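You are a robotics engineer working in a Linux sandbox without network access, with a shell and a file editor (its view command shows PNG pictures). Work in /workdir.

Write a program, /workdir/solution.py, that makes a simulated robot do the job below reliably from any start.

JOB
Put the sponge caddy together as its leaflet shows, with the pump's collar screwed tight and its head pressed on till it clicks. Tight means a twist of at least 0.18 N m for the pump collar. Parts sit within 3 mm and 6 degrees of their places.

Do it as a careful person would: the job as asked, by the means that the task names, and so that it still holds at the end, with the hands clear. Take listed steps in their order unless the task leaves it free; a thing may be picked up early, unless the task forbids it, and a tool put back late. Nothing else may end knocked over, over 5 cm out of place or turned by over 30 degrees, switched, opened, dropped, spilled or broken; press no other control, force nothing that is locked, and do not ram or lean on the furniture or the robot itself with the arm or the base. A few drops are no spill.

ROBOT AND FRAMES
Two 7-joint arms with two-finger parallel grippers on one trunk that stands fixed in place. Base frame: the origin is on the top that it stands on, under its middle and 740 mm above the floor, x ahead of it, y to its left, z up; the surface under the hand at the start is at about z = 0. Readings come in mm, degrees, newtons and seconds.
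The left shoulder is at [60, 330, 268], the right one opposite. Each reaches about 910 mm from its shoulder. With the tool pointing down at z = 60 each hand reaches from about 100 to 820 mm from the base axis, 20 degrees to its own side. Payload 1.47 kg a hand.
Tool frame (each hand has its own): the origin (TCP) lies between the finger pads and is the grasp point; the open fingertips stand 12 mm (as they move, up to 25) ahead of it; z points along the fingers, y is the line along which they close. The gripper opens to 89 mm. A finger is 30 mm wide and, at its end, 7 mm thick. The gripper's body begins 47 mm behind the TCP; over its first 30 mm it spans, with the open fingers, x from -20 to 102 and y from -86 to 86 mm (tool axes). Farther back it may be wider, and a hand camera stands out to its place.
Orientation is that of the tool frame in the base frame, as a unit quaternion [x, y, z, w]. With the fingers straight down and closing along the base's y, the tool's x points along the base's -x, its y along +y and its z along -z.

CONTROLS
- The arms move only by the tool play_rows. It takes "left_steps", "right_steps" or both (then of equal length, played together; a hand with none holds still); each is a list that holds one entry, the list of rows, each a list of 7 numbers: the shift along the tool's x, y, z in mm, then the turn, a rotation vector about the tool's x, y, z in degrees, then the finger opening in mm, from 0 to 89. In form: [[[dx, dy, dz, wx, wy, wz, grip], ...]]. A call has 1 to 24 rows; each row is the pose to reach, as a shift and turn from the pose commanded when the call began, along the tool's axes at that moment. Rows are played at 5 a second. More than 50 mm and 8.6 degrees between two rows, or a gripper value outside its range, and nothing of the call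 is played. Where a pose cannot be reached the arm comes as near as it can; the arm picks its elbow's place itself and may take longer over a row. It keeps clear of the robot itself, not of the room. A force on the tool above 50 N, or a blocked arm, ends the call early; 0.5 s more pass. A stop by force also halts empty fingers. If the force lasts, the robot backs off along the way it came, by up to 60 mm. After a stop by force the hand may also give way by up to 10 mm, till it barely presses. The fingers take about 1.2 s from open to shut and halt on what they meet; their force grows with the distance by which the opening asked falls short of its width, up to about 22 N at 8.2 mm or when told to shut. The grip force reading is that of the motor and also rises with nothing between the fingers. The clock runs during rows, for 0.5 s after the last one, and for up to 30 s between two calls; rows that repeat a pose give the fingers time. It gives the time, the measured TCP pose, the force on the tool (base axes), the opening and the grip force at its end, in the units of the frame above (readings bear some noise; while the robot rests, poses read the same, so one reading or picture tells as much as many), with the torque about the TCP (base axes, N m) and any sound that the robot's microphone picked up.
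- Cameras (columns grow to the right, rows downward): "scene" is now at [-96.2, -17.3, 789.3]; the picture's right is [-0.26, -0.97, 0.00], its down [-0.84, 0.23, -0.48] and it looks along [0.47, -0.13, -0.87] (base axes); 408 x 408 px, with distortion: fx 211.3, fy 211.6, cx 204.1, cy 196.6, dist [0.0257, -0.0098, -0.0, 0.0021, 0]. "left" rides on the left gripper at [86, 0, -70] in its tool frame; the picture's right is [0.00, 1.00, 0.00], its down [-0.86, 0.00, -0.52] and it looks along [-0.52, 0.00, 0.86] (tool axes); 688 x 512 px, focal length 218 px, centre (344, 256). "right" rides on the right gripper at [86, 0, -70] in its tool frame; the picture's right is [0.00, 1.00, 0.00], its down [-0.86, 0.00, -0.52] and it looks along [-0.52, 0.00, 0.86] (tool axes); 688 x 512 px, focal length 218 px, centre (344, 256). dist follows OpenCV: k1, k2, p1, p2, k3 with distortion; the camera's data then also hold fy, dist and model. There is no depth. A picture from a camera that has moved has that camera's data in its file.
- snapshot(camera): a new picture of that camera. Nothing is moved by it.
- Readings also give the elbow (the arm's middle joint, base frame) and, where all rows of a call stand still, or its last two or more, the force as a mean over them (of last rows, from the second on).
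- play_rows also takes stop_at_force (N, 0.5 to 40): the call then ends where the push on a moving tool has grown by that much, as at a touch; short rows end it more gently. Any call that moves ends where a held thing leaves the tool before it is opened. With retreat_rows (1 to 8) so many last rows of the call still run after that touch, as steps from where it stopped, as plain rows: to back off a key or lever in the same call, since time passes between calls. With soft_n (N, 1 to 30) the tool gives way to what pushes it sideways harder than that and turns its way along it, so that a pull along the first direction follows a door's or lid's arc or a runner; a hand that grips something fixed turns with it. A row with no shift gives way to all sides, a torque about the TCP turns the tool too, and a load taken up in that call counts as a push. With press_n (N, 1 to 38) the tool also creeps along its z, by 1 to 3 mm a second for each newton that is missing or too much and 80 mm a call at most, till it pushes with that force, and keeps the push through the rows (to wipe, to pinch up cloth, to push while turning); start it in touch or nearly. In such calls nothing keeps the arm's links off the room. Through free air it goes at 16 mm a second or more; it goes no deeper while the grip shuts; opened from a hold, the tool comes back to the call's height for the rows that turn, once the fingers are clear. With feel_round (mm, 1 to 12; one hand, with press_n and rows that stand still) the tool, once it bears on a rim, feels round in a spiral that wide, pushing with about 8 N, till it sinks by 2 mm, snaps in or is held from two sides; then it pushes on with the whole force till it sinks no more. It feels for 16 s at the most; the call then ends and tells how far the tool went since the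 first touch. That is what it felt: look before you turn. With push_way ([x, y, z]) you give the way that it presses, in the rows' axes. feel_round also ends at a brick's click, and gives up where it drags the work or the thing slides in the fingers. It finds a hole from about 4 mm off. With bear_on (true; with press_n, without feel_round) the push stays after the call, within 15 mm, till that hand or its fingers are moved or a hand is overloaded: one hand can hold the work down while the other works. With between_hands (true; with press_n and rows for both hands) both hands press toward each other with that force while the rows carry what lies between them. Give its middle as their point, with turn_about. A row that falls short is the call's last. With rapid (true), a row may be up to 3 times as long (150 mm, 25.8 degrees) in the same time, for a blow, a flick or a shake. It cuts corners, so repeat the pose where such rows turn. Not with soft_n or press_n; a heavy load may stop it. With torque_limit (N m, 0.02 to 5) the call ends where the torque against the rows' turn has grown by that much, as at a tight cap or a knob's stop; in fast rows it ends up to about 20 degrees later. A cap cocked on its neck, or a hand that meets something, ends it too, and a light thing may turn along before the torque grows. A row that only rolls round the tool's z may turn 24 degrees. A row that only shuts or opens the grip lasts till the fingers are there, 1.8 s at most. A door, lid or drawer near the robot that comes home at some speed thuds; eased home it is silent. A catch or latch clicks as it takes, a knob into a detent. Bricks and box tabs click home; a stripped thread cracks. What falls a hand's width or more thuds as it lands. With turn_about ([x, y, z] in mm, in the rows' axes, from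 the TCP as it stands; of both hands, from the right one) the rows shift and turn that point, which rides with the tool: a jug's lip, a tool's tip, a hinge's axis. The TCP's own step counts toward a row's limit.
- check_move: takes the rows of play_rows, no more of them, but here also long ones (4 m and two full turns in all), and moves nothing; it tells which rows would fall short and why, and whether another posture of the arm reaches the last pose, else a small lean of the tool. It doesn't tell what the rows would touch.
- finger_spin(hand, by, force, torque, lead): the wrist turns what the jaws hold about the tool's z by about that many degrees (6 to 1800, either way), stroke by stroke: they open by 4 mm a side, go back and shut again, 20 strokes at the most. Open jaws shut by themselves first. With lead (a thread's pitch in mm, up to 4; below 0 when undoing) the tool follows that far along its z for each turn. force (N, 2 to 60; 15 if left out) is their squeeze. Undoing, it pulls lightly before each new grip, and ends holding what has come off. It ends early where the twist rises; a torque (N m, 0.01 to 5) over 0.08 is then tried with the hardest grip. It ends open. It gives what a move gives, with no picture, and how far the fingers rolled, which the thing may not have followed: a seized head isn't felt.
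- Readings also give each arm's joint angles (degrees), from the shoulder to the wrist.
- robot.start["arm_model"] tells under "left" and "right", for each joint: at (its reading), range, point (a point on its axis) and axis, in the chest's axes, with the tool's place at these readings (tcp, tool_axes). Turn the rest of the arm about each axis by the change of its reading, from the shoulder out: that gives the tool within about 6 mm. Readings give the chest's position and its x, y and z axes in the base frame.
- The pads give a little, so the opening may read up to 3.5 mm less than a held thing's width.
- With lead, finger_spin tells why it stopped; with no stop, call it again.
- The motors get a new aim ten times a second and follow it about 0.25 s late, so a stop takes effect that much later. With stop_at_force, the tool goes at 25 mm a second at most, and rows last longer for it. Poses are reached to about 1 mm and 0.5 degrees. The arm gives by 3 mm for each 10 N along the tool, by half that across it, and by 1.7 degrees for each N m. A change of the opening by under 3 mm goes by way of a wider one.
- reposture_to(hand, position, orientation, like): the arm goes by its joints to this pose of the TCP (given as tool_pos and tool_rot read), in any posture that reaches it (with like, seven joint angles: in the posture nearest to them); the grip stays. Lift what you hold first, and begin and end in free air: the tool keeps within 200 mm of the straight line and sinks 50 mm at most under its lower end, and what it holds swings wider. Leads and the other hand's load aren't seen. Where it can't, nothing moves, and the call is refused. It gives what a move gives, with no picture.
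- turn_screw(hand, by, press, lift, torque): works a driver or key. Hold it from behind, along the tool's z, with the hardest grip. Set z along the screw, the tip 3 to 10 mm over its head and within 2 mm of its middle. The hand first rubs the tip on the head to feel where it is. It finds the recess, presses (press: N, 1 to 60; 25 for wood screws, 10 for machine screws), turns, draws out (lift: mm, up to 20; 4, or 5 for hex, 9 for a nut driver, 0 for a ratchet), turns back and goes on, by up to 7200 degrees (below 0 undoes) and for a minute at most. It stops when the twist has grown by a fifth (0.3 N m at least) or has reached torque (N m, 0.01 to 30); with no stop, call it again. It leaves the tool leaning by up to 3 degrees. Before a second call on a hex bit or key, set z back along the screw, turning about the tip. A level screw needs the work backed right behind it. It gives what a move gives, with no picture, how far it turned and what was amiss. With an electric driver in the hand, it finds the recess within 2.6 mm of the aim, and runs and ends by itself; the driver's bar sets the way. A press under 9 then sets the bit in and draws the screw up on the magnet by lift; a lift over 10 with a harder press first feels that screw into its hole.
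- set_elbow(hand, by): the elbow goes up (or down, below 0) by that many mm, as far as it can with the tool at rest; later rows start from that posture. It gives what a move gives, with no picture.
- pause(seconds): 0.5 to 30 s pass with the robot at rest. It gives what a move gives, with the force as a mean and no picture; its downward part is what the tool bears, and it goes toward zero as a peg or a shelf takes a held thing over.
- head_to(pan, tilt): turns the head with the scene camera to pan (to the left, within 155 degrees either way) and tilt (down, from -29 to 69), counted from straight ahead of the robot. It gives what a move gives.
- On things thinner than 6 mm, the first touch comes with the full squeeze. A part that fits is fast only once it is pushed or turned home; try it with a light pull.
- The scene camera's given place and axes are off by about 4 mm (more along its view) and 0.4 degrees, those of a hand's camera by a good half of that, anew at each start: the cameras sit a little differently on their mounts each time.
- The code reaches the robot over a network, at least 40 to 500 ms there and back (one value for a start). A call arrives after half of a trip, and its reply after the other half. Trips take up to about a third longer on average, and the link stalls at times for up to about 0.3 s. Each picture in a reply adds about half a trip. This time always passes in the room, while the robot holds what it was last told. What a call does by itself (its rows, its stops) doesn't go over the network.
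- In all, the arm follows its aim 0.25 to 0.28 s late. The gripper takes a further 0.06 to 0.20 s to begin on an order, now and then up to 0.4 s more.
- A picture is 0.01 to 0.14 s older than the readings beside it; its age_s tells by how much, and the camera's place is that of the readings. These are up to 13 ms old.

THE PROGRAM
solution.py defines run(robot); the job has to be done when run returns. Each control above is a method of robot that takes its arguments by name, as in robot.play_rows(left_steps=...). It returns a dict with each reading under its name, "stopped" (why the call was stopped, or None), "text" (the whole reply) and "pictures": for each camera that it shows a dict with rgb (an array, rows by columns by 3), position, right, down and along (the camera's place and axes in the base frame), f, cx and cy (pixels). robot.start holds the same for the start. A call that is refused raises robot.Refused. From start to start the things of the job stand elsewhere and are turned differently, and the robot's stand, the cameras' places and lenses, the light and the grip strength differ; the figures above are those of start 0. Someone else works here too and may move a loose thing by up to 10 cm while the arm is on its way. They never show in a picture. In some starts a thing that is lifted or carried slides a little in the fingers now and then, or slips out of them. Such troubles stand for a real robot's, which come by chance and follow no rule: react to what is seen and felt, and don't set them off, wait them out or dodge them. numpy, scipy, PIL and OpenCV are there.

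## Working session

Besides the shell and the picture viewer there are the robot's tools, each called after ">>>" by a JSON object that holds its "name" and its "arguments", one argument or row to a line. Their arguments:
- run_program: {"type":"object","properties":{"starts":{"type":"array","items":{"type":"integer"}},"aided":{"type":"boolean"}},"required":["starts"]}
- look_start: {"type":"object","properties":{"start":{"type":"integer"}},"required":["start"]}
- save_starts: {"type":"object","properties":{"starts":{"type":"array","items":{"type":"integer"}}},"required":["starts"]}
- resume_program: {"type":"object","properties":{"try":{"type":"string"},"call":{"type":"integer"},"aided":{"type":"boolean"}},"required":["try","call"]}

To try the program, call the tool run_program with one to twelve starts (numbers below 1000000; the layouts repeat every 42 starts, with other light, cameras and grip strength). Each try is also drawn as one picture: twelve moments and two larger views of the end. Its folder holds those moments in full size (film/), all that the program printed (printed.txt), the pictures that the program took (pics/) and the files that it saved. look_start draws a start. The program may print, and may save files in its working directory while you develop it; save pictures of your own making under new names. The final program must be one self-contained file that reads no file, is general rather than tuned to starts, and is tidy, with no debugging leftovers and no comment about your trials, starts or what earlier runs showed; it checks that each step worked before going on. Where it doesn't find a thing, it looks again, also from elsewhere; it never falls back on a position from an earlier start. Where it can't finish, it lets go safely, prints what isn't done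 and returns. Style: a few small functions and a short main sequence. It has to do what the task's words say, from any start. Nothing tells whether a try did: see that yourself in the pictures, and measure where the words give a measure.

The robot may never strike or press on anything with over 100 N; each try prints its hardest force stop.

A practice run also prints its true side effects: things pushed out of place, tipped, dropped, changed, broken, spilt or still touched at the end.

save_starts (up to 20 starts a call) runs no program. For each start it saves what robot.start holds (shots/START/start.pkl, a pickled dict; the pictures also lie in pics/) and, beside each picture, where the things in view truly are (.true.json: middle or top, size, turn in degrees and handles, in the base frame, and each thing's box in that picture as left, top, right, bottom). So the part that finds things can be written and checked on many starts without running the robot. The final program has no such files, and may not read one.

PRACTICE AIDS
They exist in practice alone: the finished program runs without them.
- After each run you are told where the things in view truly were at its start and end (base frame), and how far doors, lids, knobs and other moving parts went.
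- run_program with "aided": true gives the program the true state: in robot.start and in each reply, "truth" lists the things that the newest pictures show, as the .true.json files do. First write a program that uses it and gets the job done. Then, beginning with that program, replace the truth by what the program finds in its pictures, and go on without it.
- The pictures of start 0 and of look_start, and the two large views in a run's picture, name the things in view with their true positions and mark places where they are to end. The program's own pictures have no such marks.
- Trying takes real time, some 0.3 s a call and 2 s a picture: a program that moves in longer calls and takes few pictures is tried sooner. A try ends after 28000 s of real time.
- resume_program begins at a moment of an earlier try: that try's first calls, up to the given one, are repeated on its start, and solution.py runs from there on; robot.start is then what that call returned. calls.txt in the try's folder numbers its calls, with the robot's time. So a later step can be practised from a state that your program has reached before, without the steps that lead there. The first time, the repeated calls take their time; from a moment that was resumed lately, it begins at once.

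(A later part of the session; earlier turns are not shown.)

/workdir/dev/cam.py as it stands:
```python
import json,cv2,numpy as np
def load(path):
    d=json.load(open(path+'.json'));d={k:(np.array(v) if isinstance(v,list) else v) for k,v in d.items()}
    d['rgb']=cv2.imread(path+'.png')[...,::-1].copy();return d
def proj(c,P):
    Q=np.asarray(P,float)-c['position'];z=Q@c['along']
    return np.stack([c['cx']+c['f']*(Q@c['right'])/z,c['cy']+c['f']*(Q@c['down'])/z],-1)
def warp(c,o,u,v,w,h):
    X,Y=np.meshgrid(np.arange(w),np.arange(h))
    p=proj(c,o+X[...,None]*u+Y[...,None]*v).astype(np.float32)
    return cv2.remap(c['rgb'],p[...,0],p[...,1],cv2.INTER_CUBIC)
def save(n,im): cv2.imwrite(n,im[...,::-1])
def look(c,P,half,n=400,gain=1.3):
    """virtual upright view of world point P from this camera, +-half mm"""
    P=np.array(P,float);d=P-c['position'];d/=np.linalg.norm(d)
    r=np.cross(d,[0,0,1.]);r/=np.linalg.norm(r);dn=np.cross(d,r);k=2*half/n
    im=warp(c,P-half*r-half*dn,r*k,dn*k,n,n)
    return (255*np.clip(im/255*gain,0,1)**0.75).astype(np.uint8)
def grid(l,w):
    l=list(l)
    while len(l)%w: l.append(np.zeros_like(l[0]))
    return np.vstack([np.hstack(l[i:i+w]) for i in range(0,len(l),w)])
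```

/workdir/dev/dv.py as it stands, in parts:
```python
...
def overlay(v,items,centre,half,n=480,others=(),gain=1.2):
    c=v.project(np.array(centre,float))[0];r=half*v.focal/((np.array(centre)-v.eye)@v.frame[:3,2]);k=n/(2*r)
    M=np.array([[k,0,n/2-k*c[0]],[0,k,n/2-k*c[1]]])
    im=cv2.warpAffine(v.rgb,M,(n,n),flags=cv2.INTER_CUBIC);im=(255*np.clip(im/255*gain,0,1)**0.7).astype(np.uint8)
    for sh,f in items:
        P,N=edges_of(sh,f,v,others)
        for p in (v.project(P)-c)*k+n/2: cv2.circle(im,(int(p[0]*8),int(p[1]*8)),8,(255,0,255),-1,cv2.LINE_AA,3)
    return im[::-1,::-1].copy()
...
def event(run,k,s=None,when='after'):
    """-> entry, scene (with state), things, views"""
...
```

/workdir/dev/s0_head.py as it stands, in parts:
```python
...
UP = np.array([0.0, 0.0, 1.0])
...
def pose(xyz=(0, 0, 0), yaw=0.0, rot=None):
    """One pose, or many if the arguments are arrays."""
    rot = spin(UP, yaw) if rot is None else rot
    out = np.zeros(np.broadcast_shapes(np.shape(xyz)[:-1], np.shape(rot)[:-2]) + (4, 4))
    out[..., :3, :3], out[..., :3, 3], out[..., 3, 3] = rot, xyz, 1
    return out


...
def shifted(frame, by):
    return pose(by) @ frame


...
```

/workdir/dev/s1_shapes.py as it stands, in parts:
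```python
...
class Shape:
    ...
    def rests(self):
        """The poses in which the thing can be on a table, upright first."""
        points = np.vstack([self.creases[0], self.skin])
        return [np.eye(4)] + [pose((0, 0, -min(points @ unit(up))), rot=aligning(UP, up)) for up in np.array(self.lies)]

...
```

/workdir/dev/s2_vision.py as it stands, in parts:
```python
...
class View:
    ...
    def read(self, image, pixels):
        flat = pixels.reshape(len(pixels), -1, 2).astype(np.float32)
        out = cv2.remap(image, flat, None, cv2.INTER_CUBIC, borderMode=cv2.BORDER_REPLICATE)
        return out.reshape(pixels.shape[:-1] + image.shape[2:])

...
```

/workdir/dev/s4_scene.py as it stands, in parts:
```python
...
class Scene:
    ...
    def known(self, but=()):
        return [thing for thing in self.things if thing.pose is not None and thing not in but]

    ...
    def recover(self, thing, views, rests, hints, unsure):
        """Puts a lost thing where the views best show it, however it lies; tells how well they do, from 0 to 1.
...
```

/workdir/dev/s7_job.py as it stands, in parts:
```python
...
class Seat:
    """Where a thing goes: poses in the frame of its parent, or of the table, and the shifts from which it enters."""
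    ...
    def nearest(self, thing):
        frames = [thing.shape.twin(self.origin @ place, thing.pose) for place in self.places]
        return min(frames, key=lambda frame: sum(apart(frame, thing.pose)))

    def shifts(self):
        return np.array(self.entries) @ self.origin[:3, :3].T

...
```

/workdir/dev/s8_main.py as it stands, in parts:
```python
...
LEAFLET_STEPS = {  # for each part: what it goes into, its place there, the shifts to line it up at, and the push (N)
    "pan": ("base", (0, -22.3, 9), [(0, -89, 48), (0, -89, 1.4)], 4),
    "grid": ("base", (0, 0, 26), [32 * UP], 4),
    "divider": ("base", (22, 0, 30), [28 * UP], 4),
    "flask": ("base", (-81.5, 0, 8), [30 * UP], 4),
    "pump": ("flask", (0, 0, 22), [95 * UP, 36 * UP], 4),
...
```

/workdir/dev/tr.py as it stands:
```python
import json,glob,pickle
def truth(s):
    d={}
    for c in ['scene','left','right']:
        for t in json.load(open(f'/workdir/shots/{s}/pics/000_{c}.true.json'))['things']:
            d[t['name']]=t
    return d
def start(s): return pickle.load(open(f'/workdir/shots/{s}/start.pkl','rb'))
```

```bash
cd /workdir/dev; cat s7_job.py; cat t30.py rec.py mk.sh
```

```text
# ---------------------------------------------------------------- handling the parts

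IN_HAND = np.array([1, 0.3, 0.8, 0.3, 1.2, 0.4])  # how a thing can shift in the fingers, along and about the tool's axes
SEATED = np.array([0.7, 0.9, 1, 0.8, 0.8, 0.6])  # and in its seat, about its foot
NEARLY = 6  # a thing that stops so near to its seat is let go, and then looked at
ABOVE = 20 * UP  # from where the hand first looks at a seat's entry
SPARE_AREA = Box((-300, 175), (-320, 335), (-1, 1))  # on the mat: where parts may be set aside


@dataclass
class Seat:
    """Where a thing goes: poses in the frame of its parent, or of the table, and the shifts from which it enters."""
    parent: Thing
    places: np.ndarray
    entries: list
    push: float = 4

    @property
    def clicks(self):
        return self.push > 10

    @property
    def origin(self):
        return self.parent.pose if self.parent else np.eye(4)

    def frames(self, shape):
        return np.vstack([shape.twins(self.origin @ place) for place in self.places])

    def nearest(self, thing):
        frames = [thing.shape.twin(self.origin @ place, thing.pose) for place in self.places]
        return min(frames, key=lambda frame: sum(apart(frame, thing.pose)))

    def shifts(self):
        return np.array(self.entries) @ self.origin[:3, :3].T

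    def receive(self, thing):
        """Counts the thing as fitted here. A round one is then taken to face the same way as the base."""
        thing.pose, thing.fitted = self.origin @ self.places[0], True
        self.parent.contents += (thing,)


def on_table(places):
    return Seat(None, places, [8 * UP], 3)


@dataclass
class Transfer:
    grip: Grip
    take: Way
    leave: Way
    seat: Seat

    @property
    def cost(self):
        return self.grip.cost + self.take.cost + self.leave.cost + 0.3 * self.take.arm.parked

    @property
    def awkwardness(self):
        """The cost, not counting what has to be cleared away from the seat."""
        return self.cost - IN_THE_WAY * self.leave.blockers.bit_count()


def held_grip(arm):
    return Grip(inv(arm.load.pose) @ arm.tool, arm.width + 1, 0, True)


class Fitter(Cell):
    """Picks parts up and puts them in their seats."""

    def loose(self, but=None):
        """The parts that may be set aside."""
        return [thing for thing in self.scene.known([but])
                if thing.pinches and not thing.fitted and thing.name not in (*HOLDERS, "base")]

    def leave_ways(self, planner, arm, grip, thing, seat):
        """Ways to set the thing in the seat with this grip.

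        It costs more to see little of the seat's owner, or to leave a thing turned otherwise than the base."""
        frames, shifts = seat.frames(thing.shape), seat.shifts()[::-1]
        cargo = apply(shifted(frames[:, None], [0 * UP, shifts[0] / 2, *shifts]), thing.shape.hull)
        own = bits(self.things["base"].family() + [seat.parent]) if seat.parent else 0
        blockers = merged(planner.terrain.meets(cargo, 2, -1)) & ~own
        ways = planner.grip_ways(arm, grip, frames, [*shifts, shifts[-1] + ABOVE], blockers)
        for way in ways:
            if seat.parent:
                seen = arm.camera.takes_in(way.tools[-1], apply(seat.origin, seat.parent.shape.hull))
                way.cost += 20 * max(0, 0.3 - seen)
            elif thing.shape.period == 360 and len(frames) > 1:
                way.cost += abs(yaw_of(inv(self.things["base"].pose) @ way.tools[0] @ inv(grip.tool))) / 120
        return sorted(ways, key=lambda way: way.cost)

    def transfer(self, thing, seat):
        """The best way to take the thing to the seat in one grip, if there is any."""
        planner, best = self.planner(thing.family(), self.loose(thing)), None
        for grip in thing.grips:
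            if best and best.cost < grip.cost + 1.2:
                break
            for arm in self.arms if grip.firm or not seat.parent else ():
                takes = planner.grip_ways(arm, grip, thing.shape.twins(thing.pose), [40 * UP])
                leaves = takes and self.leave_ways(planner, arm, grip, thing, seat)
                plan = leaves and Transfer(grip, takes[0], leaves[0], seat)
                best = plan if plan and (not best or plan.cost < best.cost) else best
        return best

    def free_spots(self, thing, avoid, without, count):
        """Roomy spots on the table, within reach and away from the points to avoid, once the things without are gone."""
        taken = (self.scene.heights(self.scene.known(without)).ravel() > 0) | ~SPARE_AREA.holds(self.scene.on_mat)
        taken[cells_of(avoid)] = True
        room = CELL * cv2.distanceTransform(np.uint8(~taken).reshape(CELLS), cv2.DIST_L2, 5).ravel()
        room -= norm(thing.shape.size[:2] if thing.shape.period else thing.shape.size[:1]) / 2
        reaches = np.array([norm((FLOOR - arm.chain.shoulder)[:, :2]) for arm in self.arms])
        merit = np.minimum(room, 50) - 0.2 * np.sum(np.abs(reaches - reaches.clip(280, 600)), 0)
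        merit -= 0.02 * norm(FLOOR - thing.middle) + 9e3 * (room < 8)
        for _ in range(count):
            yield FLOOR[merit.argmax()]
            merit[norm(FLOOR - FLOOR[merit.argmax()]) < 60] -= 100

    def free_seats(self, thing, avoid):
        """Places away from the points to avoid, for each way in which the thing can stay there."""
        spots = [*self.free_spots(thing, avoid, [thing], 5), *self.free_spots(thing, avoid, [thing, *self.loose()], 3)]
        if thing.name in HOLDERS:
            holder, height = self.things[HOLDERS[thing.name][0]], HOLDERS[thing.name][1]
            yield Seat(holder, [pose(height * UP)], [(holder.shape.high[2] - height + 4) * UP])
        for rest in thing.shape.rests[thing.name in HOLDERS:]:
            yaws = np.arange(0, thing.shape.period or 1 if rest[2, 2] > 0.99 else 360, 30)
            centred = shifted(rest, -apply(rest, thing.shape.middle)[0] * (1, 1, 0))
            yield on_table((pose(np.array(spots)[:, None], yaws) @ centred).reshape(-1, 4, 4))

    def fitting_grips(self, thing, seat):
        """The best few arms and grips to set the thing in its seat with, each after its cost."""
        planner, found = self.planner(thing.family(), self.loose(thing)), []
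        for grip, arm in product(thing.grips, self.arms):
            if grip.firm and grip.cost < min([9] + [cost for cost, *_ in found]) + 0.6:
                found += [(grip.cost + way.cost - IN_THE_WAY * way.blockers.bit_count(), arm, grip)
                          for way in self.leave_ways(planner, arm, grip, thing, seat)[:1]]
        return sorted(found, key=lambda entry: entry[0])[:8]

    def relay(self, thing, goal):
        """A free seat from which the thing is easily taken on to the goal, and the best way to get it there."""
        planner, onward = self.planner(thing.family(), self.loose(thing)), self.fitting_grips(thing, goal)
        for seat in self.free_seats(thing, NOWHERE):
            frames, costs = seat.frames(thing.shape), np.full(len(seat.places), np.inf)
            for cost, arm, grip in onward:
                for way in planner.grip_ways(arm, grip, frames, [40 * UP]):
                    np.minimum.at(costs, way.choice * len(costs) // len(frames), cost + way.cost)
            plans = {}
            for slack in (0.8, 2, 3.5, 6) if np.isfinite(costs.min()) else ():
                if slack + 1.5 < min(plans, default=np.inf):
                    plan = self.transfer(thing, replace(seat, places=np.array(seat.places)[costs < costs.min() + slack]))
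                    plans.update({plan.cost + slack: plan} if plan else {})
            if plans:
                return plans[min(plans)]
        return None

    def advance(self, thing, seat):
        """Takes the thing to its seat, or does one thing that has to come first; tells whether it is there."""
        holder = next((arm for arm in self.arms if arm.load), None)
        if holder and self.setbacks % 3 != 2:
            self.put(holder, holder.load.seat)
        elif holder:
            self.set_down(holder)
        elif plan := self.best_plan(thing, seat):
            self.carry_out(thing, plan)
        else:
            self.set_aside(thing, thing.middle[None])
            raise Failed(f"the {thing.name} could not be taken to its seat from where it lay")
        return thing.fitted

    def best_plan(self, thing, seat):
        """The way straight to the seat, unless the thing is better set down in the open first and gripped anew."""
        plan = self.transfer(thing, seat)
        if plan and (plan.awkwardness < 3.5 or thing.moves > 1 or thing.name in HOLDERS or thing.shape is BASE):
            return plan
        relay = self.relay(thing, seat)
        return relay if relay and (not plan or relay.awkwardness < plan.awkwardness - 1) else plan

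    def set_aside(self, thing, avoid, depth=0):
        print("set aside", thing.name)  # dbg
        for seat in self.free_seats(thing, avoid):
            if plan := self.transfer(thing, seat):
                return self.carry_out(thing, plan, depth)
        raise Failed(f"no hand can get hold of the {thing.name}")

    def carry_out(self, thing, plan, depth=0):
        print("plan", thing.name, "" if plan.seat.parent else "table", plan.take.arm.name, f"grip {plan.grip.cost:.1f} cost {plan.cost:.1f}", *[(round(np.degrees(np.arccos(-w.tools[0][2, 2].clip(-1, 1)))), w.postures[0].round().astype(int).tolist(), w.blockers) for w in (plan.take, plan.leave)])  # dbg
        cargo = apply(plan.leave.tools[[0, 3]] @ inv(plan.grip.tool), thing.shape.hull).reshape(-1, 3)
        if self.make_room([plan.take, plan.leave], cargo, depth) and self.take(thing, plan):
            self.put(plan.take.arm, plan.seat)

    def make_room(self, ways, cargo=NOWHERE, depth=0):
        """Tells whether the ways are free; if not, sets one thing aside that is in them."""
        blockers = [thing for thing in self.loose() if any(way.blockers & thing.bit for way in ways)]
        if blockers and depth > 2:
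            raise Failed(f"the {blockers[0].name} is in the way")
        if blockers:
            points = np.vstack([cargo, *[apply(way.tools, np.vstack(hand_points(70))).reshape(-1, 3) for way in ways]])
            self.set_aside(blockers[0], points[points[:, 2] < 130], depth + 1)
        return not blockers

    def reach_for(self, thing, way, opening, alone=True):
        """Looks at the thing from just behind the grip and brings the fingers round it; false if it has moved."""
        arm, expected = way.arm, thing.pose
        arm.grip(min(opening, arm.opening))
        self.travel(arm, way.postures[2], alone)
        arm.grip(opening)
        if not self.measure(thing, [arm.picture()]):
            raise Missing(thing, "is no longer where it was")
        distance, angle = apart(expected, thing.pose)
        if distance > 4 or angle > 5:
            return False
        goal, behind = thing.pose @ inv(expected) @ way.tools[[0, 2]]
        arm.move(behind, goal @ pose((0, 0, -0.5 * BACK_OFF)), hold=0)
        arm.glide(goal, step=5, stop_at_force=5)
        if apart(arm.tool, goal)[0] > 3:
            arm.move(behind)
            raise Failed(f"the fingers met something at the {thing.name}")
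        return True

    def take(self, thing, plan):
        arm = plan.take.arm
        if not self.reach_for(thing, plan.take, plan.grip.opening):
            return False
        arm.grip(0)
        print("gripped", thing.name, arm.width, arm.force)  # dbg
        if not max(plan.grip.width - 4, 1) < arm.width < plan.grip.width + 3:
            self.withdraw(arm, plan.grip.opening)
            raise Failed(f"the fingers did not get hold of the {thing.name}")
        squared = thing.shape.twin(inv(plan.grip.tool), inv(arm.tool) @ thing.pose)
        askew = inv(arm.tool) @ thing.pose @ inv(squared)
        thing.place(arm.tool @ pose(askew[:3, 3] * (1, 0, 1), rot=rotation(rotvec(askew[:3, :3]) * Y)) @ squared)
        arm.load = thing
        if thing.seat and thing.seat.parent:
            self.back_out(arm, thing.seat)
        return True

    @staticmethod
    def back_out(arm, seat):
        """Draws the held thing out of its seat the way it went in."""
        thing, shifts = arm.load, seat.shifts()
        off = (thing.pose - seat.nearest(thing))[:3, 3]
        along = unit(shifts[-1]) * (off @ unit(shifts[-1]))
        if norm(off - along) < 12:
            arm.move(*shifted(arm.tool, [*shifts[::-1], shifts[0] + ABOVE] - along), step=10)

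    @staticmethod
    def withdraw(arm, opening):
        arm.load = None
        arm.grip(opening)
        arm.move(arm.tool @ pose((0, 0, -BACK_OFF)), step=15)

    def line_up(self, arm, seat):
        """Looks at the held thing and its seat; gives the pose of the tool that has the thing in the seat."""
        thing, views = arm.load, [arm.picture()]
        if seat.parent in self.things["base"].family():
            self.look_at_caddy(views, seat.parent)
        elif seat.parent:
            self.measure(seat.parent, views)
        if not self.scene.track(thing, views, IN_HAND, arm.tool):
            print(f"the {thing.name} is hard to see in the fingers")
        return seat.nearest(thing) @ inv(thing.pose) @ arm.tool

    def insert(self, arm, seat, feel):
        """Brings the held thing from above its entry home, feeling round for the way in; tells whether it got there."""
        shifts, home = seat.shifts(), self.line_up(arm, seat)
        for last, shift in zip([shifts[0] + ABOVE, *shifts], shifts):
            if not arm.glide(shifted(home, last), shifted(home, shift), step=5, stop_at_force=5):
                print("stopped before entry", (arm.tool - home)[:3, 3].round(1), arm.force)  # dbg
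                return False
            home = self.line_up(arm, seat)
        outward = unit(shifts[-1])
        arm.glide(shifted(home, shifts[-1]))
        arm.heard = ""
        for reach in (feel, feel + 1.5, 0):
            arm.glide(shifted(home, -outward * (3 + 0.45 * seat.push)), step=4, stop_at_force=seat.push)
            if not seat.clicks and (arm.tool - home)[:3, 3] @ outward > NEARLY:
                home = self.line_up(arm, seat)
            left = (arm.tool - home)[:3, 3] @ outward
            print("insert", arm.load.name, (arm.tool - home)[:3, 3].round(1), arm.force, bool(arm.stopped), arm.heard)  # dbg
            if ("snap" in arm.heard if seat.clicks else left < NEARLY):
                return True
            if not reach or not seat.parent:
                return False
            arm.play(arm.aim[None], press_n=seat.push + 1, feel_round=reach, push_way=(-outward @ arm.aim[:3, :3]).tolist())
            print("felt", (arm.tool - home)[:3, 3].round(1), arm.force, arm.heard, str(arm.stopped)[:12])  # dbg
            home = shifted(arm.tool, -outward * ((arm.tool - home)[:3, 3] @ outward))

    def put(self, arm, seat):
        """Sets the held thing in the seat, lets go and looks at it."""
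        thing, grip = arm.load, held_grip(arm)
        thing.seat = seat
        ways = self.leave_ways(self.planner(), arm, grip, thing, seat)
        if not ways:
            raise Failed(f"the {thing.name} cannot be set there with this grip")
        self.travel(arm, ways[0].postures[-1])
        for feel in (2, 3, 5):
            if self.insert(arm, seat, feel):
                break
            self.back_out(arm, seat)
        else:
            raise Failed(f"the {thing.name} does not go in")
        arm.ease()
        self.withdraw(arm, grip.opening)
        thing.place(seat.nearest(thing))
        thing.moves += 1
        if seat.parent in self.things["base"].family():
            if not seat.clicks:
                self.inspect(thing, seat, [arm.picture()])
            else:  # dbg
                self.look_at_caddy(v := [arm.picture()], thing)  # dbg
            seat.receive(thing)
        elif not self.measure(thing, [arm.picture()]):
            raise Missing(thing, "did not stay where it was set down")

    def inspect(self, thing, seat, views, proud=2.5):
        """Makes sure that the thing is in its seat and stands no more than so proud; in doubt, more views are taken."""
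        for doubt in (False, True):
            views = views + (self.views_of(thing.middle, thing.middle[2] + 140) if doubt else [])
            self.look_at_caddy(views, seat.parent)
            thing.place(seat.nearest(thing))
            seated = thing.pose
            seen = self.scene.track(thing, views, SEATED, seated)
            depth = (thing.pose - seated)[:3, 3] @ unit(seat.shifts()[-1])
            if seen and np.all(np.less((depth, *apart(seated, thing.pose)), (proud, 5, 5.5))):
                return thing.place(seated)
        raise Failed(f"the {thing.name} does not sit right") if seen else Missing(thing, "is not seen in its seat")

    def set_down(self, arm):
        """Gets rid of what the hand holds, on the first free seat that it reaches."""
        for seat in self.free_seats(arm.load, NOWHERE):
            if self.leave_ways(self.planner(), arm, held_grip(arm), arm.load, seat):
                return self.put(arm, seat)
        raise Failed(f"there is no place to set the {arm.load.name} down")

    def stand_clear(self):
        """Sets down whatever is held, if need be straight below, and parks both arms."""
        for arm in sorted(self.arms, key=lambda arm: (arm.load is None, arm.parked)):
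            for action in (self.set_down, self.lower, self.park):
                try:
                    if arm.load or action == self.park:
                        action(arm)
                except Failed as trouble:
                    print(trouble)

    def lower(self, arm):
        arm.glide(shifted(arm.tool, -arm.tool[2, 3] * UP), step=5, stop_at_force=3)
        self.withdraw(arm, held_grip(arm).opening)

    def persist(self, action):
        """Repeats an action until it tells that it is done, looking for what has gone missing in between."""
        self.setbacks = 0
        for _ in range(30):
            try:
                for thing in self.things.values():
                    if thing.lost:
                        self.find(thing)
                if action():
                    return
            except Failed as trouble:
                self.setbacks += 1
                if self.setbacks > 7:
                    raise
                print(f"{trouble}; trying again")
        raise Failed("the work does not get on")
"""recover() on recorded search events: run start event [more events whose views are added]"""
import os
os.environ['OMP_NUM_THREADS']=os.environ['OPENBLAS_NUM_THREADS']='1'
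from dv import *
def go(run_,s,k,*more):
    e,sc,th,vs=event(run_,k,s,'before');t=th[e['thing']]
    for m in more: vs+=event(run_,m,s,'before')[3]
    a=e['args'];rests,hints,unsure=(a if e['kind']=='recover' else (a[0],a[2],a[3]))
    t0=time.time();m=sc.recover(t,vs,rests,hints,[th[u.name] for u in unsure]);print(run_,s,k,len(vs),'views ->',round(m,2),t.middle,round(time.time()-t0),'s')
    return [overlay(v,[(t.shape,t.pose)],t.middle,max(60,t.shape.size.max()*.8),320,[(o.shape,o.pose) for o in sc.known([t])]) for v in (vs[0],vs[-1])]
ims=[im for a in sys.argv[1:] for im in go(*map(int,a.split(',')))]
while len(ims)%4: ims.append(ims[0]*0)
cv2.imwrite('a.png',np.vstack([np.hstack(ims[i:i+4]) for i in range(0,len(ims),4)])[...,::-1])


# ---- dev recorder
import pickle as _pk
_N=[0];_LOG=[]
_picture=Arm.picture
def _pic(self):
    v=_picture(self);_CALLS[0]+=1;_N[0]+=1;v.number=_N[0]
    _pk.dump(dict(stated=v.stated,opening=v.opening,hand=self.name,focal=v.focal,centre=v.centre,mount=self.camera.mount,shade=self.camera.table_shade,rgb=cv2.imencode('.png',v.rgb)[1]),open(f'v{_N[0]:03d}.pkl','wb'))
    return v
Arm.picture=_pic
def _state(sc): return dict(poses={t.name:(t.pose,t.fitted) for t in sc.things},errors={a.name:a.camera.error.copy() for a in sc.arms},mat=sc.mat,postures={a.name:(a.posture,a.width) for a in sc.arms},loads={a.name:a.load and a.load.name for a in sc.arms})
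def _wrap(name):
    inner=getattr(Scene,name)
    def outer(self,thing,views,*a,**k):
        e=dict(kind=name,thing=thing.name,views=[v.number for v in views],args=a,before=_state(self))
        print(f'[{len(_LOG)}]',end='')
        e['result']=inner(self,thing,views,*a,**k);e['after']=_state(self);_LOG.append(e)
        _pk.dump(e,open(f'e{len(_LOG)-1:03d}.pkl','wb'))
        return e['result']
    setattr(Scene,name,outer)
_wrap('track');_wrap('search');_wrap('recover')
_route=Planner.route
def _rt(self,arm,goal,cargo):
    try: return _route(self,arm,goal,cargo)
    except Failed:
        _pk.dump(dict(maps={k:v.astype(np.int32) for k,v in self.terrain.maps.items()},axes=self.terrain.axes,margin=self.terrain.margin,idle=self.idle[arm],hand=arm.name,posture=arm.posture,width=arm.width,goal=goal,cargo=cargo),open('route.pkl','wb'))
        print('route',arm.posture.round(),goal.round());raise
Planner.route=_rt
_run=run
def run(robot):
    import builtins,sys
    lines=[];p=builtins.print
    _run(robot)
    p('\n'*3+'.'*1500)

_persist=Fitter.persist
_C=[0]
def _ps(self,action):
    _C[0]+=1;e=_state(self.scene);e['openings']={a.name:a.opening for a in self.arms}
    _pk.dump(dict(after=e),open(f'step{_C[0]}.pkl','wb'));_pk.dump(self.left.robot.start,open('start.pkl','wb')) if _C[0]==1 else 0
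    print('checkpoint',_C[0],'call',_CALLS[0])
    return _persist(self,action)
Fitter.persist=_ps
_CALLS=[0];_call=Arm.call
def _cl(self,control,**k):
    _CALLS[0]+=1
    try: return _call(self,control,**k)
    except Refused: _CALLS[0]-=1;raise
Arm.call=_cl

_call2=Arm.call
def _cl2(self,control,**k):
    try: return _call2(self,control,**k)
    finally:
        o={a:b for a,b in k.items() if a in('stop_at_force','press_n','feel_round','torque_limit')}
        rows=k.get(self.name+'_steps',[[[]]])[0]
        with open('trace.txt','a') as f:
            print(_CALLS[0],self.name[0],control[:4],o or '',len(rows),np.round(rows[-1],1).tolist(),'->',self.tool[:3,3].round(1).tolist(),'F',self.force.tolist(),'T',self.torque.tolist(),'w',self.width,{a:str(b)[:170] for a,b in self.said.items() if b} or '',file=f)
Arm.call=_cl2
cd /workdir/dev; cat s[0-9]_*.py $@ > ../solution.py
```

```bash
cd /workdir/dev; cat dv.py | head -80; time timeout 550 python t30.py 29,100,27 29,100,29 2>&1 | tail -40
```

```text
"""dev: load modules into one namespace + helpers"""
import json,glob,pickle,sys,time,os
for f in sorted(glob.glob('/workdir/dev/s[0-9]_*.py')): exec(compile(open(f).read(),f,'exec'))
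np.set_printoptions(precision=2,suppress=True,linewidth=170)
from cam import load,save,grid as mosaic
import tr
_c={}
def cams(s):
    st=tr.start(s)
    return {h:Camera(st['pictures'][h],pose(st[h+'_tool_pos'],rot=Rotation.from_quat(st[h+'_tool_rot']).as_matrix())) for h in('left','right')}
def getview(run,name,cm,opening=89):
    v=View(load(glob.glob(f'/workdir/runs/{run:03d}_*')[0]+'/pics/'+name),cm[name.split('_')[1]],opening);v.name=name;return v
NAMES={'base':'caddy base','pan':'drip pan','grid':'drain grid','divider':'sponge divider','flask':'soap flask','pump':'pump unit','collar':'pump collar','head':'pump head','pot':'brush pot','brush':'knob brush','rail':'rail bow','rail block':'long drilled block','divider block':'slotted block','pump stand':'turned pump stand'}
def shape_of(n): return globals()[n.upper().replace(' ','_')]
def true_poses(s):
    t=tr.truth(s%42);out={}
    for n,m in NAMES.items():
        if m in t:
            x=t[m];f=pose(x['centre'],x['yaw'])@pose(-shape_of(n).middle);f[2,3]=x['foot_top_z'][0];out[n]=f
    return out
class T_:
    def __init__(s,shape,pose): s.shape,s.pose=shape,pose
def edges_of(sh,f,v,others=()):
    P,W=sh.edges(apply(inv(f),v.eye)[0]);P,W=apply(f,P),W@f[:3,:3].T;ok=v.shows(P,v.cover([T_(*o) for o in others]));return P[ok],W[ok]
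def overlay(v,items,centre,half,n=480,others=(),gain=1.2):
    c=v.project(np.array(centre,float))[0];r=half*v.focal/((np.array(centre)-v.eye)@v.frame[:3,2]);k=n/(2*r)
    M=np.array([[k,0,n/2-k*c[0]],[0,k,n/2-k*c[1]]])
    im=cv2.warpAffine(v.rgb,M,(n,n),flags=cv2.INTER_CUBIC);im=(255*np.clip(im/255*gain,0,1)**0.7).astype(np.uint8)
    for sh,f in items:
        P,N=edges_of(sh,f,v,others)
        for p in (v.project(P)-c)*k+n/2: cv2.circle(im,(int(p[0]*8),int(p[1]*8)),8,(255,0,255),-1,cv2.LINE_AA,3)
    return im[::-1,::-1].copy()
def room(s):
    t=tr.truth(s%42);s%=42
    if s==37: return pose((262,-5,0),45)
    tray={0:(205,250),3:(205,250),5:(205,100),27:(305,250),35:(255,250)}.get(s) or t['scrap tray']['centre'][:2]
    return pose((tray[0]+85,tray[1]-395,0))
def run_dir(run,s): return glob.glob(f'/workdir/runs/{run:03d}_start{s}')[0]
def run_start(run,s):
    d=run_dir(run,s);st=tr.start(s if os.path.exists(f'/workdir/shots/{s}') else s%42)
    return st
def survey_views(run,s,count=8):
    d=run_dir(run,s);cm=cams(s)
    fs=[f[:-4] for f in sorted(glob.glob(d+'/pics/*.png')) if '000_' not in f and 'scene' not in f][:count]
    return cm,[View(load(f),cm[f.split('_')[-1]],89) for f in fs]
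class A_:
    def __init__(s,st,name,cam): s.name,s.camera,s.chain,s.load=name,cam,Chain(st,name),None
def offline_scene(run,s):
    cm,views=survey_views(run,s);st=tr.start(s)
    things=make_things();sc=Scene([A_(st,h,cm[h]) for h in cm],list(things.values()),room(s))
    return sc,things,views
def err(th,T):
    f=th.shape.twin(th.pose,T);return np.append((f-T)[:3,3],yaw_of(inv(T)@f)).round(1)

def rdir(run,s=None): return sorted(glob.glob(f'/workdir/runs/{run:03d}_start{"*" if s is None else s}'))[0]
def loadview(d,n,errors):
    r=pickle.load(open(f'{d}/v{n:03d}.pkl','rb'));c=Camera.__new__(Camera);c.mount,c.table_shade,c.error=r['mount'],r['shade'],errors[r['hand']].copy()
    F=r['stated'];v=View(dict(position=F[:3,3],right=F[:3,0],down=F[:3,1],along=F[:3,2],f=r['focal'],cx=r['centre'][0]+.5,cy=r['centre'][1]+.5,rgb=cv2.imdecode(r['rgb'],1)),c,r['opening']);v.hand=r['hand'];v.number=n
    return v
def event(run,k,s=None,when='after'):
    """-> entry, scene (with state), things, views"""
    d=rdir(run,s);e=pickle.load(open(f'{d}/e{k:03d}.pkl','rb'));st=e[when];s=int(d.split('start')[-1])
    views=[loadview(d,n,st['errors']) for n in e['views']];cm=cams(s%42)
    for v in views: cm[v.hand]=v.camera
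    for v in views: v.camera=cm[v.hand]
    for h in cm: cm[h].error=st['errors'][h].copy()
    things=make_things();sc=Scene([A_(tr.start(s%42),h,cm[h]) for h in cm],list(things.values()),st['mat'])
    for n,(p,f) in st['poses'].items():
        if n in things: things[n].pose,things[n].fitted=p,f
    return e,sc,things,views
def show(run,ks,s=None,n=520,half=None,when='after',cols=3,gain=1.2):
    ims=[]
    for k in ks:
        e,sc,th,vs=event(run,k,s,when);t=th[e['thing']]
        im=overlay(vs[-1],[(t.shape,t.pose)],t.middle,half or norm(t.shape.size)*0.62,n,[(o.shape,o.pose) for o in sc.known([t])],gain)
        cv2.putText(im,f"{k} {t.name}",(5,20),0,0.6,(255,255,0),2);ims.append(im)
    while len(ims)%cols: ims.append(ims[0]*0)
    cv2.imwrite('/workdir/dev/a.png',np.vstack([np.hstack(ims[i:i+cols]) for i in range(0,len(ims),cols)])[...,::-1])
    grid 0.39 fit 0.37 [0.41 0.41] 0 [ 406. -340.   16.] [-0. -0.  1.]
    grid 0.30 fit 0.21 [0.39 0.38] 0 [ 678. -494.   19.] [ 0.42  0.66 -0.63]
    grid 0.31 fit 0.28 [0.33 0.33] 0 [ 639. -495.   16.] [ 0.11  0.61 -0.78]
    grid 0.39 fit 0.55 [0.5  0.02] 0.02 [ 405. -180.   69.] [-0.01  0.01  1.  ]
    grid 0.28 fit 0.34 [0.41 0.11] 0.02 [ 406. -183.   42.] [0.09 0.01 1.  ]
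    grid 0.30 fit 0.35 [0.47 0.11] 0.02 [ 406. -184.   39.] [0.1  0.02 1.  ]
    grid 0.38 fit 0.41 [0.41 0.42] 0.03 [ 406. -334.   25.] [-0.04 -0.09  1.  ]
    grid 0.31 fit 0.34 [0.35 0.33] 0.03 [ 419. -304.   21.] [-0.68  0.17 -0.72]
29 100 27 2 views -> 0.39 [ 406.47 -340.04   15.87] 7 s
    grid 0.35 fit 0.40 [0.31 0.31] 0 [ 407. -322.   16.] [-0.  0.  1.]
    grid 0.25 fit 0.17 [0.34 0.34] 0 [ 148. -345.   19.] [ 0.78 -0.02 -0.63]
    grid 0.41 fit 0.45 [0.38 0.36] 0 [ 406. -317.   17.] [ 0.03  0.62 -0.78]
    grid 0.33 fit 0.45 [0.47 0.03] 0.02 [ 405. -180.   68.] [-0.02  0.02  1.  ]
    grid 0.34 fit 0.45 [0.48 0.04] 0.02 [ 405. -180.   68.] [-0.03  0.    1.  ]
    grid 0.33 fit 0.46 [0.45 0.03] 0.02 [ 405. -180.   68.] [-0.03  0.03  1.  ]
    grid 0.52 fit 0.60 [0.51 0.47] 0.03 [ 406. -329.   34.] [-0.03 -0.49  0.87]
    grid 0.52 fit 0.60 [0.51 0.47] 0.03 [ 406. -329.   34.] [-0.04 -0.49  0.87]
    grid 0.52 fit 0.60 [0.51 0.47] 0.03 [ 406. -329.   34.] [-0.03 -0.49  0.87]
    grid 0.52 fit 0.59 [0.52 0.48] 0.03 [ 406. -329.   34.] [-0.04 -0.5   0.87]
    grid 0.50 fit 0.61 [0.5  0.41] 0.03 [ 407. -316.   10.] [ 0.02  0.49 -0.87]
    grid 0.52 fit 0.60 [0.53 0.48] 0.03 [ 406. -329.   34.] [-0.03 -0.49  0.87]
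29 100 29 10 views -> 0.52 [ 406.31 -329.17   34.28] 23 s
real	0m31.779s
user	0m30.840s
sys	0m0.923s
```

```bash
cd /workdir/dev; time timeout 570 python t30.py 29,100,27,32 29,100,41 29,100,44 31,104,23 26,21,14 26,9,14 26,21,167 26,21,169 2>&1 | tail -120
```

```text
    grid 0.28 fit 0.27 [0.29 0.29] 0 [ 406. -336.   16.] [0. 0. 1.]
    grid 0.24 fit 0.17 [0.31 0.31] 0 [ 158. -360.   20.] [ 0.77 -0.13 -0.63]
    grid 0.47 fit 0.49 [0.46 0.42] 0 [ 408. -307.   16.] [ 0.05  0.62 -0.78]
    grid 0.31 fit 0.42 [0.45 0.01] 0.02 [ 405. -180.   68.] [-0.01  0.01  1.  ]
    grid 0.30 fit 0.35 [0.48 0.08] 0.02 [ 407. -190.   37.] [ 0.25 -0.25  0.94]
    grid 0.30 fit 0.37 [0.44 0.09] 0.02 [ 407. -187.   32.] [ 0.29 -0.07  0.95]
    grid 0.55 fit 0.61 [0.58 0.52] 0.03 [ 406. -330.   33.] [-0.02 -0.49  0.87]
    grid 0.46 fit 0.52 [0.46 0.44] 0.03 [ 408. -305.   18.] [ 0.04  0.56 -0.83]
    grid 0.57 fit 0.65 [0.56 0.53] 0.03 [ 406. -329.   34.] [-0.04 -0.48  0.88]
29 100 27 4 views -> 0.57 [ 406.21 -329.08   33.89] 13 s
    grid 0.62 fit 0.68 [0.56 0.55] 0 [ 250. -241.   16.] [-0. -0.  1.]
    grid 0.34 fit 0.30 [0.4  0.37] 0 [ 245. -231.   20.] [-0.47  0.62 -0.63]
    grid 0.43 fit 0.41 [0.45 0.43] 0 [ 244. -244.   17.] [-0.32  0.53 -0.78]
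    grid 0.36 fit 0.39 [0.41 0.39] 0.03 [ 255. -245.   15.] [-0.29  0.64 -0.71]
    grid 0.61 fit 0.71 [0.59 0.57] 0.03 [ 251. -241.   15.] [0.01 0.01 1.  ]
    grid 0.49 fit 0.57 [0.48 0.46] 0.03 [ 245. -253.   10.] [-0.42 -0.2  -0.89]
    grid 0.61 fit 0.70 [0.59 0.57] 0.03 [ 250. -241.   15.] [0.01 0.01 1.  ]
29 100 41 2 views -> 0.62 [ 250.27 -240.91   15.94] 8 s
    grid 0.70 fit 0.74 [0.67 0.64] 0 [ 247. -239.   16.] [0. 0. 1.]
    grid 0.39 fit 0.34 [0.46 0.42] 0 [532. 242.  20.] [-0.78  0.   -0.63]
    grid 0.58 fit 0.61 [0.58 0.53] 0 [ 249. -242.   17.] [-0.3   0.54 -0.78]
    grid 0.36 fit 0.50 [0.46 0.04] 0.02 [ 404. -183.   69.] [ 0.   -0.02  1.  ]
    grid 0.36 fit 0.50 [0.46 0.04] 0.02 [ 404. -183.   69.] [-0.01 -0.02  1.  ]
    grid 0.36 fit 0.51 [0.45 0.04] 0.02 [ 404. -183.   69.] [-0.02 -0.01  1.  ]
    grid 0.51 fit 0.56 [0.54 0.51] 0.03 [ 244. -251.   15.] [-0.53 -0.22 -0.82]
    grid 0.49 fit 0.56 [0.51 0.47] 0.03 [ 259. -242.   16.] [ 0.47  0.36 -0.81]
    grid 0.52 fit 0.54 [0.57 0.54] 0.03 [ 244. -252.   18.] [-0.54 -0.22 -0.81]
    grid 0.52 fit 0.57 [0.56 0.51] 0.03 [ 257. -257.    8.] [ 0.26 -0.47 -0.84]
    grid 0.46 fit 0.45 [0.55 0.52] 0.03 [ 259. -242.   16.] [ 0.45  0.37 -0.81]
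29 100 44 2 views -> 0.7 [ 247.24 -238.84   15.98] 7 s
    pan 0.54 fit 0.49 [0.59 0.59] 0 [ 146. -392.   11.] [-0.  0.  1.]
    pan 0.52 fit 0.48 [0.55 0.55] 0 [ 147. -392.    7.] [ 0.07 -0.06 -1.  ]
    pan 0.33 fit 0.28 [0.45 0.45] 0.03 [ 159. -395.   22.] [ 0.38 -0.13 -0.92]
    pan 0.35 fit 0.28 [0.49 0.49] 0.03 [ 156. -394.   29.] [-0.28 -0.06  0.96]
31 104 23 2 views -> 0.54 [ 146.22 -391.76   10.7 ] 4 s
Traceback (most recent call last):
  File "/workdir/dev/t30.py", line 11, in <module>
    ims=[im for a in sys.argv[1:] for im in go(*map(int,a.split(',')))]
                                            ~~^^^^^^^^^^^^^^^^^^^^^^^^
  File "/workdir/dev/t30.py", line 8, in go
    a=e['args'];rests,hints,unsure=(a if e['kind']=='recover' else (a[0],a[2],a[3]))
                                                                         ~^^^
IndexError: tuple index out of range
real	0m36.967s
user	0m35.790s
sys	0m1.179s
```

```bash
cd /workdir/dev; python - <<'E'
s=open('t30.py').read()
s=s.replace("a=e['args'];rests,hints,unsure=(a if e['kind']=='recover' else (a[0],a[2],a[3]))","a=e['args'];rests,hints,unsure=(a if e['kind']=='recover' else (a[0],a[2],a[3]) if len(a)>3 else (a[0],[],[]))")
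open('t30.py','w').write(s)
E
time timeout 570 python t30.py 31,104,23 26,21,14 26,9,14 26,21,167 26,21,168 26,21,169 2>&1 | tail -120
```

```text
    pan 0.54 fit 0.48 [0.59 0.59] 0 [ 146. -392.   11.] [-0.  0.  1.]
    pan 0.52 fit 0.47 [0.56 0.56] 0 [ 147. -391.    7.] [ 0.07 -0.06 -1.  ]
31 104 23 2 views -> 0.54 [ 146.23 -391.76   10.65] 7 s
    pan 0.53 fit 0.46 [0.61 0.58] 0 [ 207. -398.   11.] [ 0. -0.  1.]
    pan 0.52 fit 0.48 [0.58 0.55] 0 [ 207. -397.    7.] [ 0.08  0.04 -1.  ]
    pan 0.35 fit 0.25 [0.51 0.5 ] 0.03 [ 192. -407.   25.] [-0.24 -0.2   0.95]
    pan 0.52 fit 0.50 [0.62 0.58] 0.03 [ 207. -397.   11.] [-0.02  0.02  1.  ]
    pan 0.54 fit 0.53 [0.61 0.59] 0.03 [ 207. -398.   11.] [ 0.17  0.08 -0.98]
26 21 14 2 views -> 0.54 [ 206.7  -397.87   10.82] 6 s
    base 0.62 fit 0.64 [0.6 0.6] 0 [ 367. -212.   28.] [ 0. -0.  1.]
26 9 14 2 views -> 0.62 [ 366.52 -212.36   28.2 ] 3 s
    rail 0.18 fit 0.14 [0.23 0.23] 0 [155. 184.  71.] [ 0. -0.  1.]
    rail 0.22 fit 0.18 [0.26 0.25] 0 [126. 201.   6.] [0.   1.   0.02]
    rail 0.23 fit 0.17 [0.35 0.35] 0.03 [ 178. -254.   69.] [ 0.29 -0.95  0.07]
    rail 0.23 fit 0.18 [0.34 0.34] 0.03 [ 200. -310.   83.] [-0.46  0.78 -0.42]
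    rail 0.23 fit 0.18 [0.34 0.34] 0.03 [ 205. -324.   78.] [0.01 0.99 0.17]
    rail 0.23 fit 0.19 [0.34 0.34] 0.03 [ 197. -329.   80.] [-0.42  0.78 -0.46]
26 21 167 2 views -> 0.23 [ 380.66 -142.18   77.32] 6 s
    rail 0.16 fit 0.13 [0.18 0.18] 0 [547. 137.  71.] [-0. -0.  1.]
    rail 0.22 fit 0.16 [0.29 0.27] 0 [124. 238.   6.] [-0.01  1.    0.02]
    rail 0.24 fit 0.21 [0.38 0.27] 0.03 [ 546. -138.   68.] [ 0.41 -0.01 -0.91]
    rail 0.16 fit 0.12 [0.25 0.25] 0.03 [ 183. -334.   87.] [-0.37  0.68 -0.63]
    rail 0.15 fit 0.11 [0.24 0.24] 0.03 [ 184. -323.   94.] [-0.35  0.76 -0.54]
26 21 168 10 views -> 0.24 [ 380.66 -142.18   77.32] 21 s
    rail 0.18 fit 0.13 [0.23 0.22] 0 [ 610. -409.   71.] [-0.  0.  1.]
    rail 0.15 fit 0.10 [0.2 0.2] 0 [342.  61.   6.] [0.08 1.   0.02]
    rail 0.21 fit 0.18 [0.31 0.31] 0.03 [ 404. -117.   99.] [-0.07 -0.98 -0.17]
    rail 0.24 fit 0.18 [0.35 0.36] 0.03 [ 398. -176.   94.] [ 0.45  0.52 -0.73]
    rail 0.24 fit 0.19 [0.36 0.35] 0.03 [ 409. -153.   86.] [ 0.35 -0.51 -0.78]
26 21 169 2 views -> 0.24 [ 380.66 -142.18   77.32] 7 s
real	0m56.282s
user	0m54.586s
sys	0m1.695s
```

```bash
cd /workdir; ls runs/026_start21 | grep -v pkl | head; tail -n 25 runs/026_start21/printed.txt | cut -c1-220; ls runs/026_start21/film
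```

```text
calls.txt
film
film.png
pics
printed.txt
solution.py
[164]  track base worth 0.64 [0.48 0.43 0.4 ] score 0.69 [-0. -0.  0.] [-0. -0.  0.]
[165]  track rail worth 0.77 [0.27 0.34 0.27] score 0.45 [ 0.3 -5.9 -1.7] [ 1.6  3.2 -1.6]
the rail does not sit right; trying again
plan rail right grip 0.0 cost 1.2 (29, [20, 6, 0, 123, 16, 76, -70], 0) (30, [21, 10, 0, 118, 13, 80, -68], 0)
[166]  track rail worth 0.78 [0.32 0.23 0.19] score 0.40 [ 0.5 -0.4 -0. ] [-0.   0.  -0.4]
the rail is no longer where it was; trying again
[167]search rail 0.31 [[0.1, -1.0, 0.0], [317.0, 260.1, 4.1]]
[168]search rail 0.31 [[-0.1, -1.0, 0.0], [320.4, 259.5, 4.2]]
the rail was not found; trying again
[169]search rail 0.34 [[1.0, 0.0, 0.0], [436.3, -299.8, 4.2]]
[170]search rail 0.31 [[0.0, -1.0, 0.0], [317.7, 263.2, 4.2]]
the rail was not found; trying again
[171]search rail 0.38 [[0.0, -1.0, 0.0], [319.8, 262.2, 4.2]]
[172]search rail 0.33 [[0.1, -1.0, 0.0], [312.8, 264.9, 4.1]]
the rail was not found; trying again
[173]search rail 0.29 [[0.2, -1.0, 0.0], [299.8, 248.5, 4.2]]
[174]search rail 0.29 [[-0.0, -1.0, 0.0], [318.3, 262.4, 4.2]]
the rail was not found; trying again
[175]search rail 0.33 [[-0.1, -1.0, 0.0], [321.2, 251.1, 4.1]]
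[176]search rail 0.29 [[-0.1, -1.0, 0.0], [322.0, 259.7, 4.2]]
NOT DONE the rail was not found



............................................................................................................................................................................................................................
00_0s.png
01_30s.png
02_102s.png
03_163s.png
04_238s.png
05_299s.png
06_416s.png
07_515s.png
08_735s.png
09_971s.png
10_1262s.png
11_1332s.png
```

```bash
cd /workdir/dev; python - <<'E'
from dv import *
ims=[]
for k in (165,166,167,169):
    e,sc,th,vs=event(26,k,21,'before');t=th['rail']
    ims.append(overlay(vs[-1],[(t.shape,t.pose)],t.middle,170,500,[(o.shape,o.pose) for o in sc.known([t])]))
cv2.imwrite('a.png',np.vstack([np.hstack(ims[:2]),np.hstack(ims[2:])])[...,::-1])
E
```

```text
(no output)
```

View /workdir/dev/a.png

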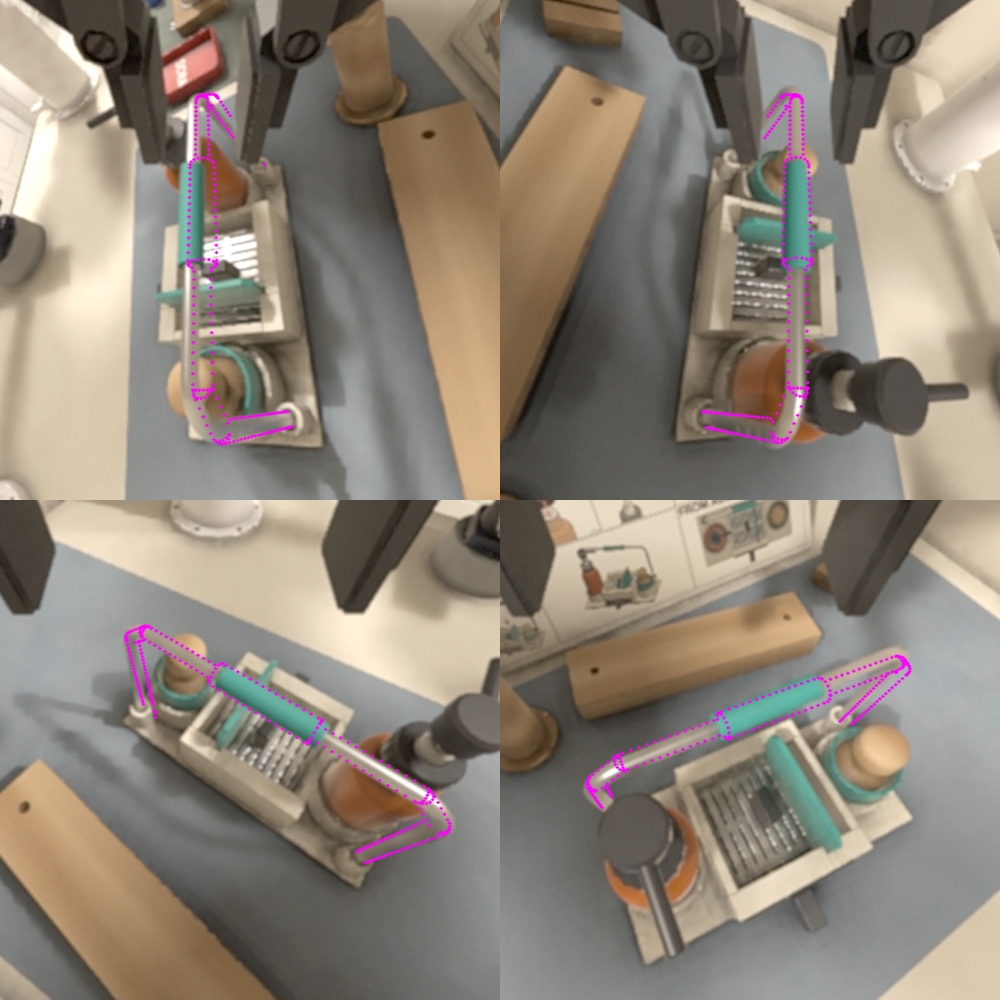

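```bash
cd /workdir/dev; grep -h "track rail" ../runs/029_start10[02]/printed.txt ../runs/031_start10[35]/printed.txt | cut -c1-170; cat ed.py; python - <<'E'
from dv import *
for ks in ((167,),(167,169,171)):
    e,sc,th,vs=event(26,ks[0],21,'before');t=th['rail']
    for m in ks[1:]: vs+=event(26,m,21,'before')[3]
    seat=Seat(th['base'],[pose(LEAFLET_STEPS['rail'][1])],LEAFLET_STEPS['rail'][2])
    hints=shifted(seat.nearest(t),np.linspace(0,seat.shifts()[-1],5))
    print(sc.recover(t,vs,[pose(4*UP),*t.shape.rests[1:]],hints,[th['rail block']]))
E
```

```text
[124]  track rail worth 0.75 [0.63] score 0.58 [0.1 0.  0. ] [-0.1  0.   0.1] 
[125]  track rail worth 0.75 [0.59] score 0.54 [ 0.  -0.1  0. ] [-0.1  0.   0.1] 
[127]  track rail worth 0.69 [0.62] score 0.49 [ 0.   0.2 -0.1] [-0.2  0.2 -0. ] 
[129]  track rail worth 0.69 [0.65] score 0.50 [-0.  -0.   0.2] [-0.   0.1 -0. ] 
[131]  track rail worth 0.78 [0.35 0.52 0.48] score 0.58 [-0.1  1.  -0.1] [ 2.5 -0.  -0. ] 
[111]  track rail worth 0.75 [0.61] score 0.57 [ 0.2 -0.2 -0. ] [-0.1  0.   0. ] 
[113]  track rail worth 0.69 [0.57 0.42] score 0.42 [-0.   0.3 -0.4] [ 0.1 -0.   0.2] 
[115]  track rail worth 0.67 [0.58] score 0.41 [-0.3  0.1 -0.2] [ 0.1  0.  -0.1] 
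[117]  track rail worth 0.78 [0.64] score 0.57 [-0.1 -0.1 -0.4] [ 0.1  0.  -0.1] 
[110]  track rail worth 0.77 [0.58 0.35] score 0.50 [ 0.2 -0.4  0.1] [-0.1 -0.1 -0.1] 
[112]  track rail worth 0.67 [0.58] score 0.34 [ 0.2  0.1 -0.3] [ 0.4 -0.  -0. ] 
[114]  track rail worth 0.69 [0.65] score 0.36 [-0.  -0.1 -0. ] [ 0.2 -0.2 -0. ] 
[116]  track rail worth 0.67 [0.25 0.46 0.37] score 0.58 [ 0.3 -0.5  1. ] [ 2.6 -0.1  0. ] 
[110]  track rail worth 0.75 [0.61] score 0.62 [-0.  -0.3  0. ] [-0.1 -0.1 -0.2] 
[112]  track rail worth 0.67 [0.59] score 0.50 [-0.2  0.2 -0.3] [-0.  -0.1  0.1] 
[114]  track rail worth 0.67 [0.61] score 0.41 [-0.1 -0.  -0.1] [ 0.1  0.1 -0. ] 
[116]  track rail worth 0.77 [0.31 0.42 0.31] score 0.50 [-2.4  0.1  0.9] [-3.2  0.7 -0.4] 
def sub(f,a,b,n=1):
    f='/workdir/dev/'+f;s=open(f).read(); assert a in s,(f,a); open(f,'w').write(s.replace(a,b,n))
def cut(f,a,b,new):
    """replace from the start of a up to the start of b (or the end)"""
    f='/workdir/dev/'+f;s=open(f).read();i=s.index(a);j=s.index(b,i) if b else len(s);open(f,'w').write(s[:i]+new+s[j:])
    rail 0.17 fit 0.13 [0.22 0.22] 0 [159. 179.  75.] [-0.  0.  1.]
    rail 0.22 fit 0.18 [0.26 0.25] 0 [126. 201.   6.] [0.   1.   0.02]
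    rail 0.40 fit 0.42 [0.47 0.35] 0.02 [ 383. -142.   81.] [-0.04  0.02  1.  ]
    rail 0.31 fit 0.31 [0.39 0.31] 0.02 [ 380. -140.   82.] [0.03 0.1  0.99]
    rail 0.39 fit 0.41 [0.48 0.34] 0.02 [ 383. -141.   81.] [-0.04  0.02  1.  ]
    rail 0.25 fit 0.17 [0.38 0.38] 0.03 [ 202. -330.   77.] [-0.49  0.76 -0.42]
    rail 0.24 fit 0.19 [0.34 0.34] 0.03 [ 200. -301.   72.] [-0.39  0.92 -0.02]
0.3958911486659964
    rail 0.14 fit 0.12 [0.16 0.16] 0 [150.  70.  75.] [-0.  0.  1.]
    rail 0.24 fit 0.14 [0.33 0.33] 0 [ 31. 232.   6.] [-0.08  1.    0.02]
    rail 0.45 fit 0.50 [0.5 0.4] 0.02 [ 383. -142.   79.] [-0.05  0.01  1.  ]
    rail 0.45 fit 0.50 [0.5 0.4] 0.02 [ 383. -142.   79.] [-0.05  0.01  1.  ]
    rail 0.38 fit 0.38 [0.46 0.37] 0.02 [ 381. -141.   79.] [-0.01 -0.    1.  ]
    rail 0.16 fit 0.12 [0.27 0.27] 0.03 [ 163. -224.   67.] [ 0.54 -0.83  0.14]
0.453996413088568
```

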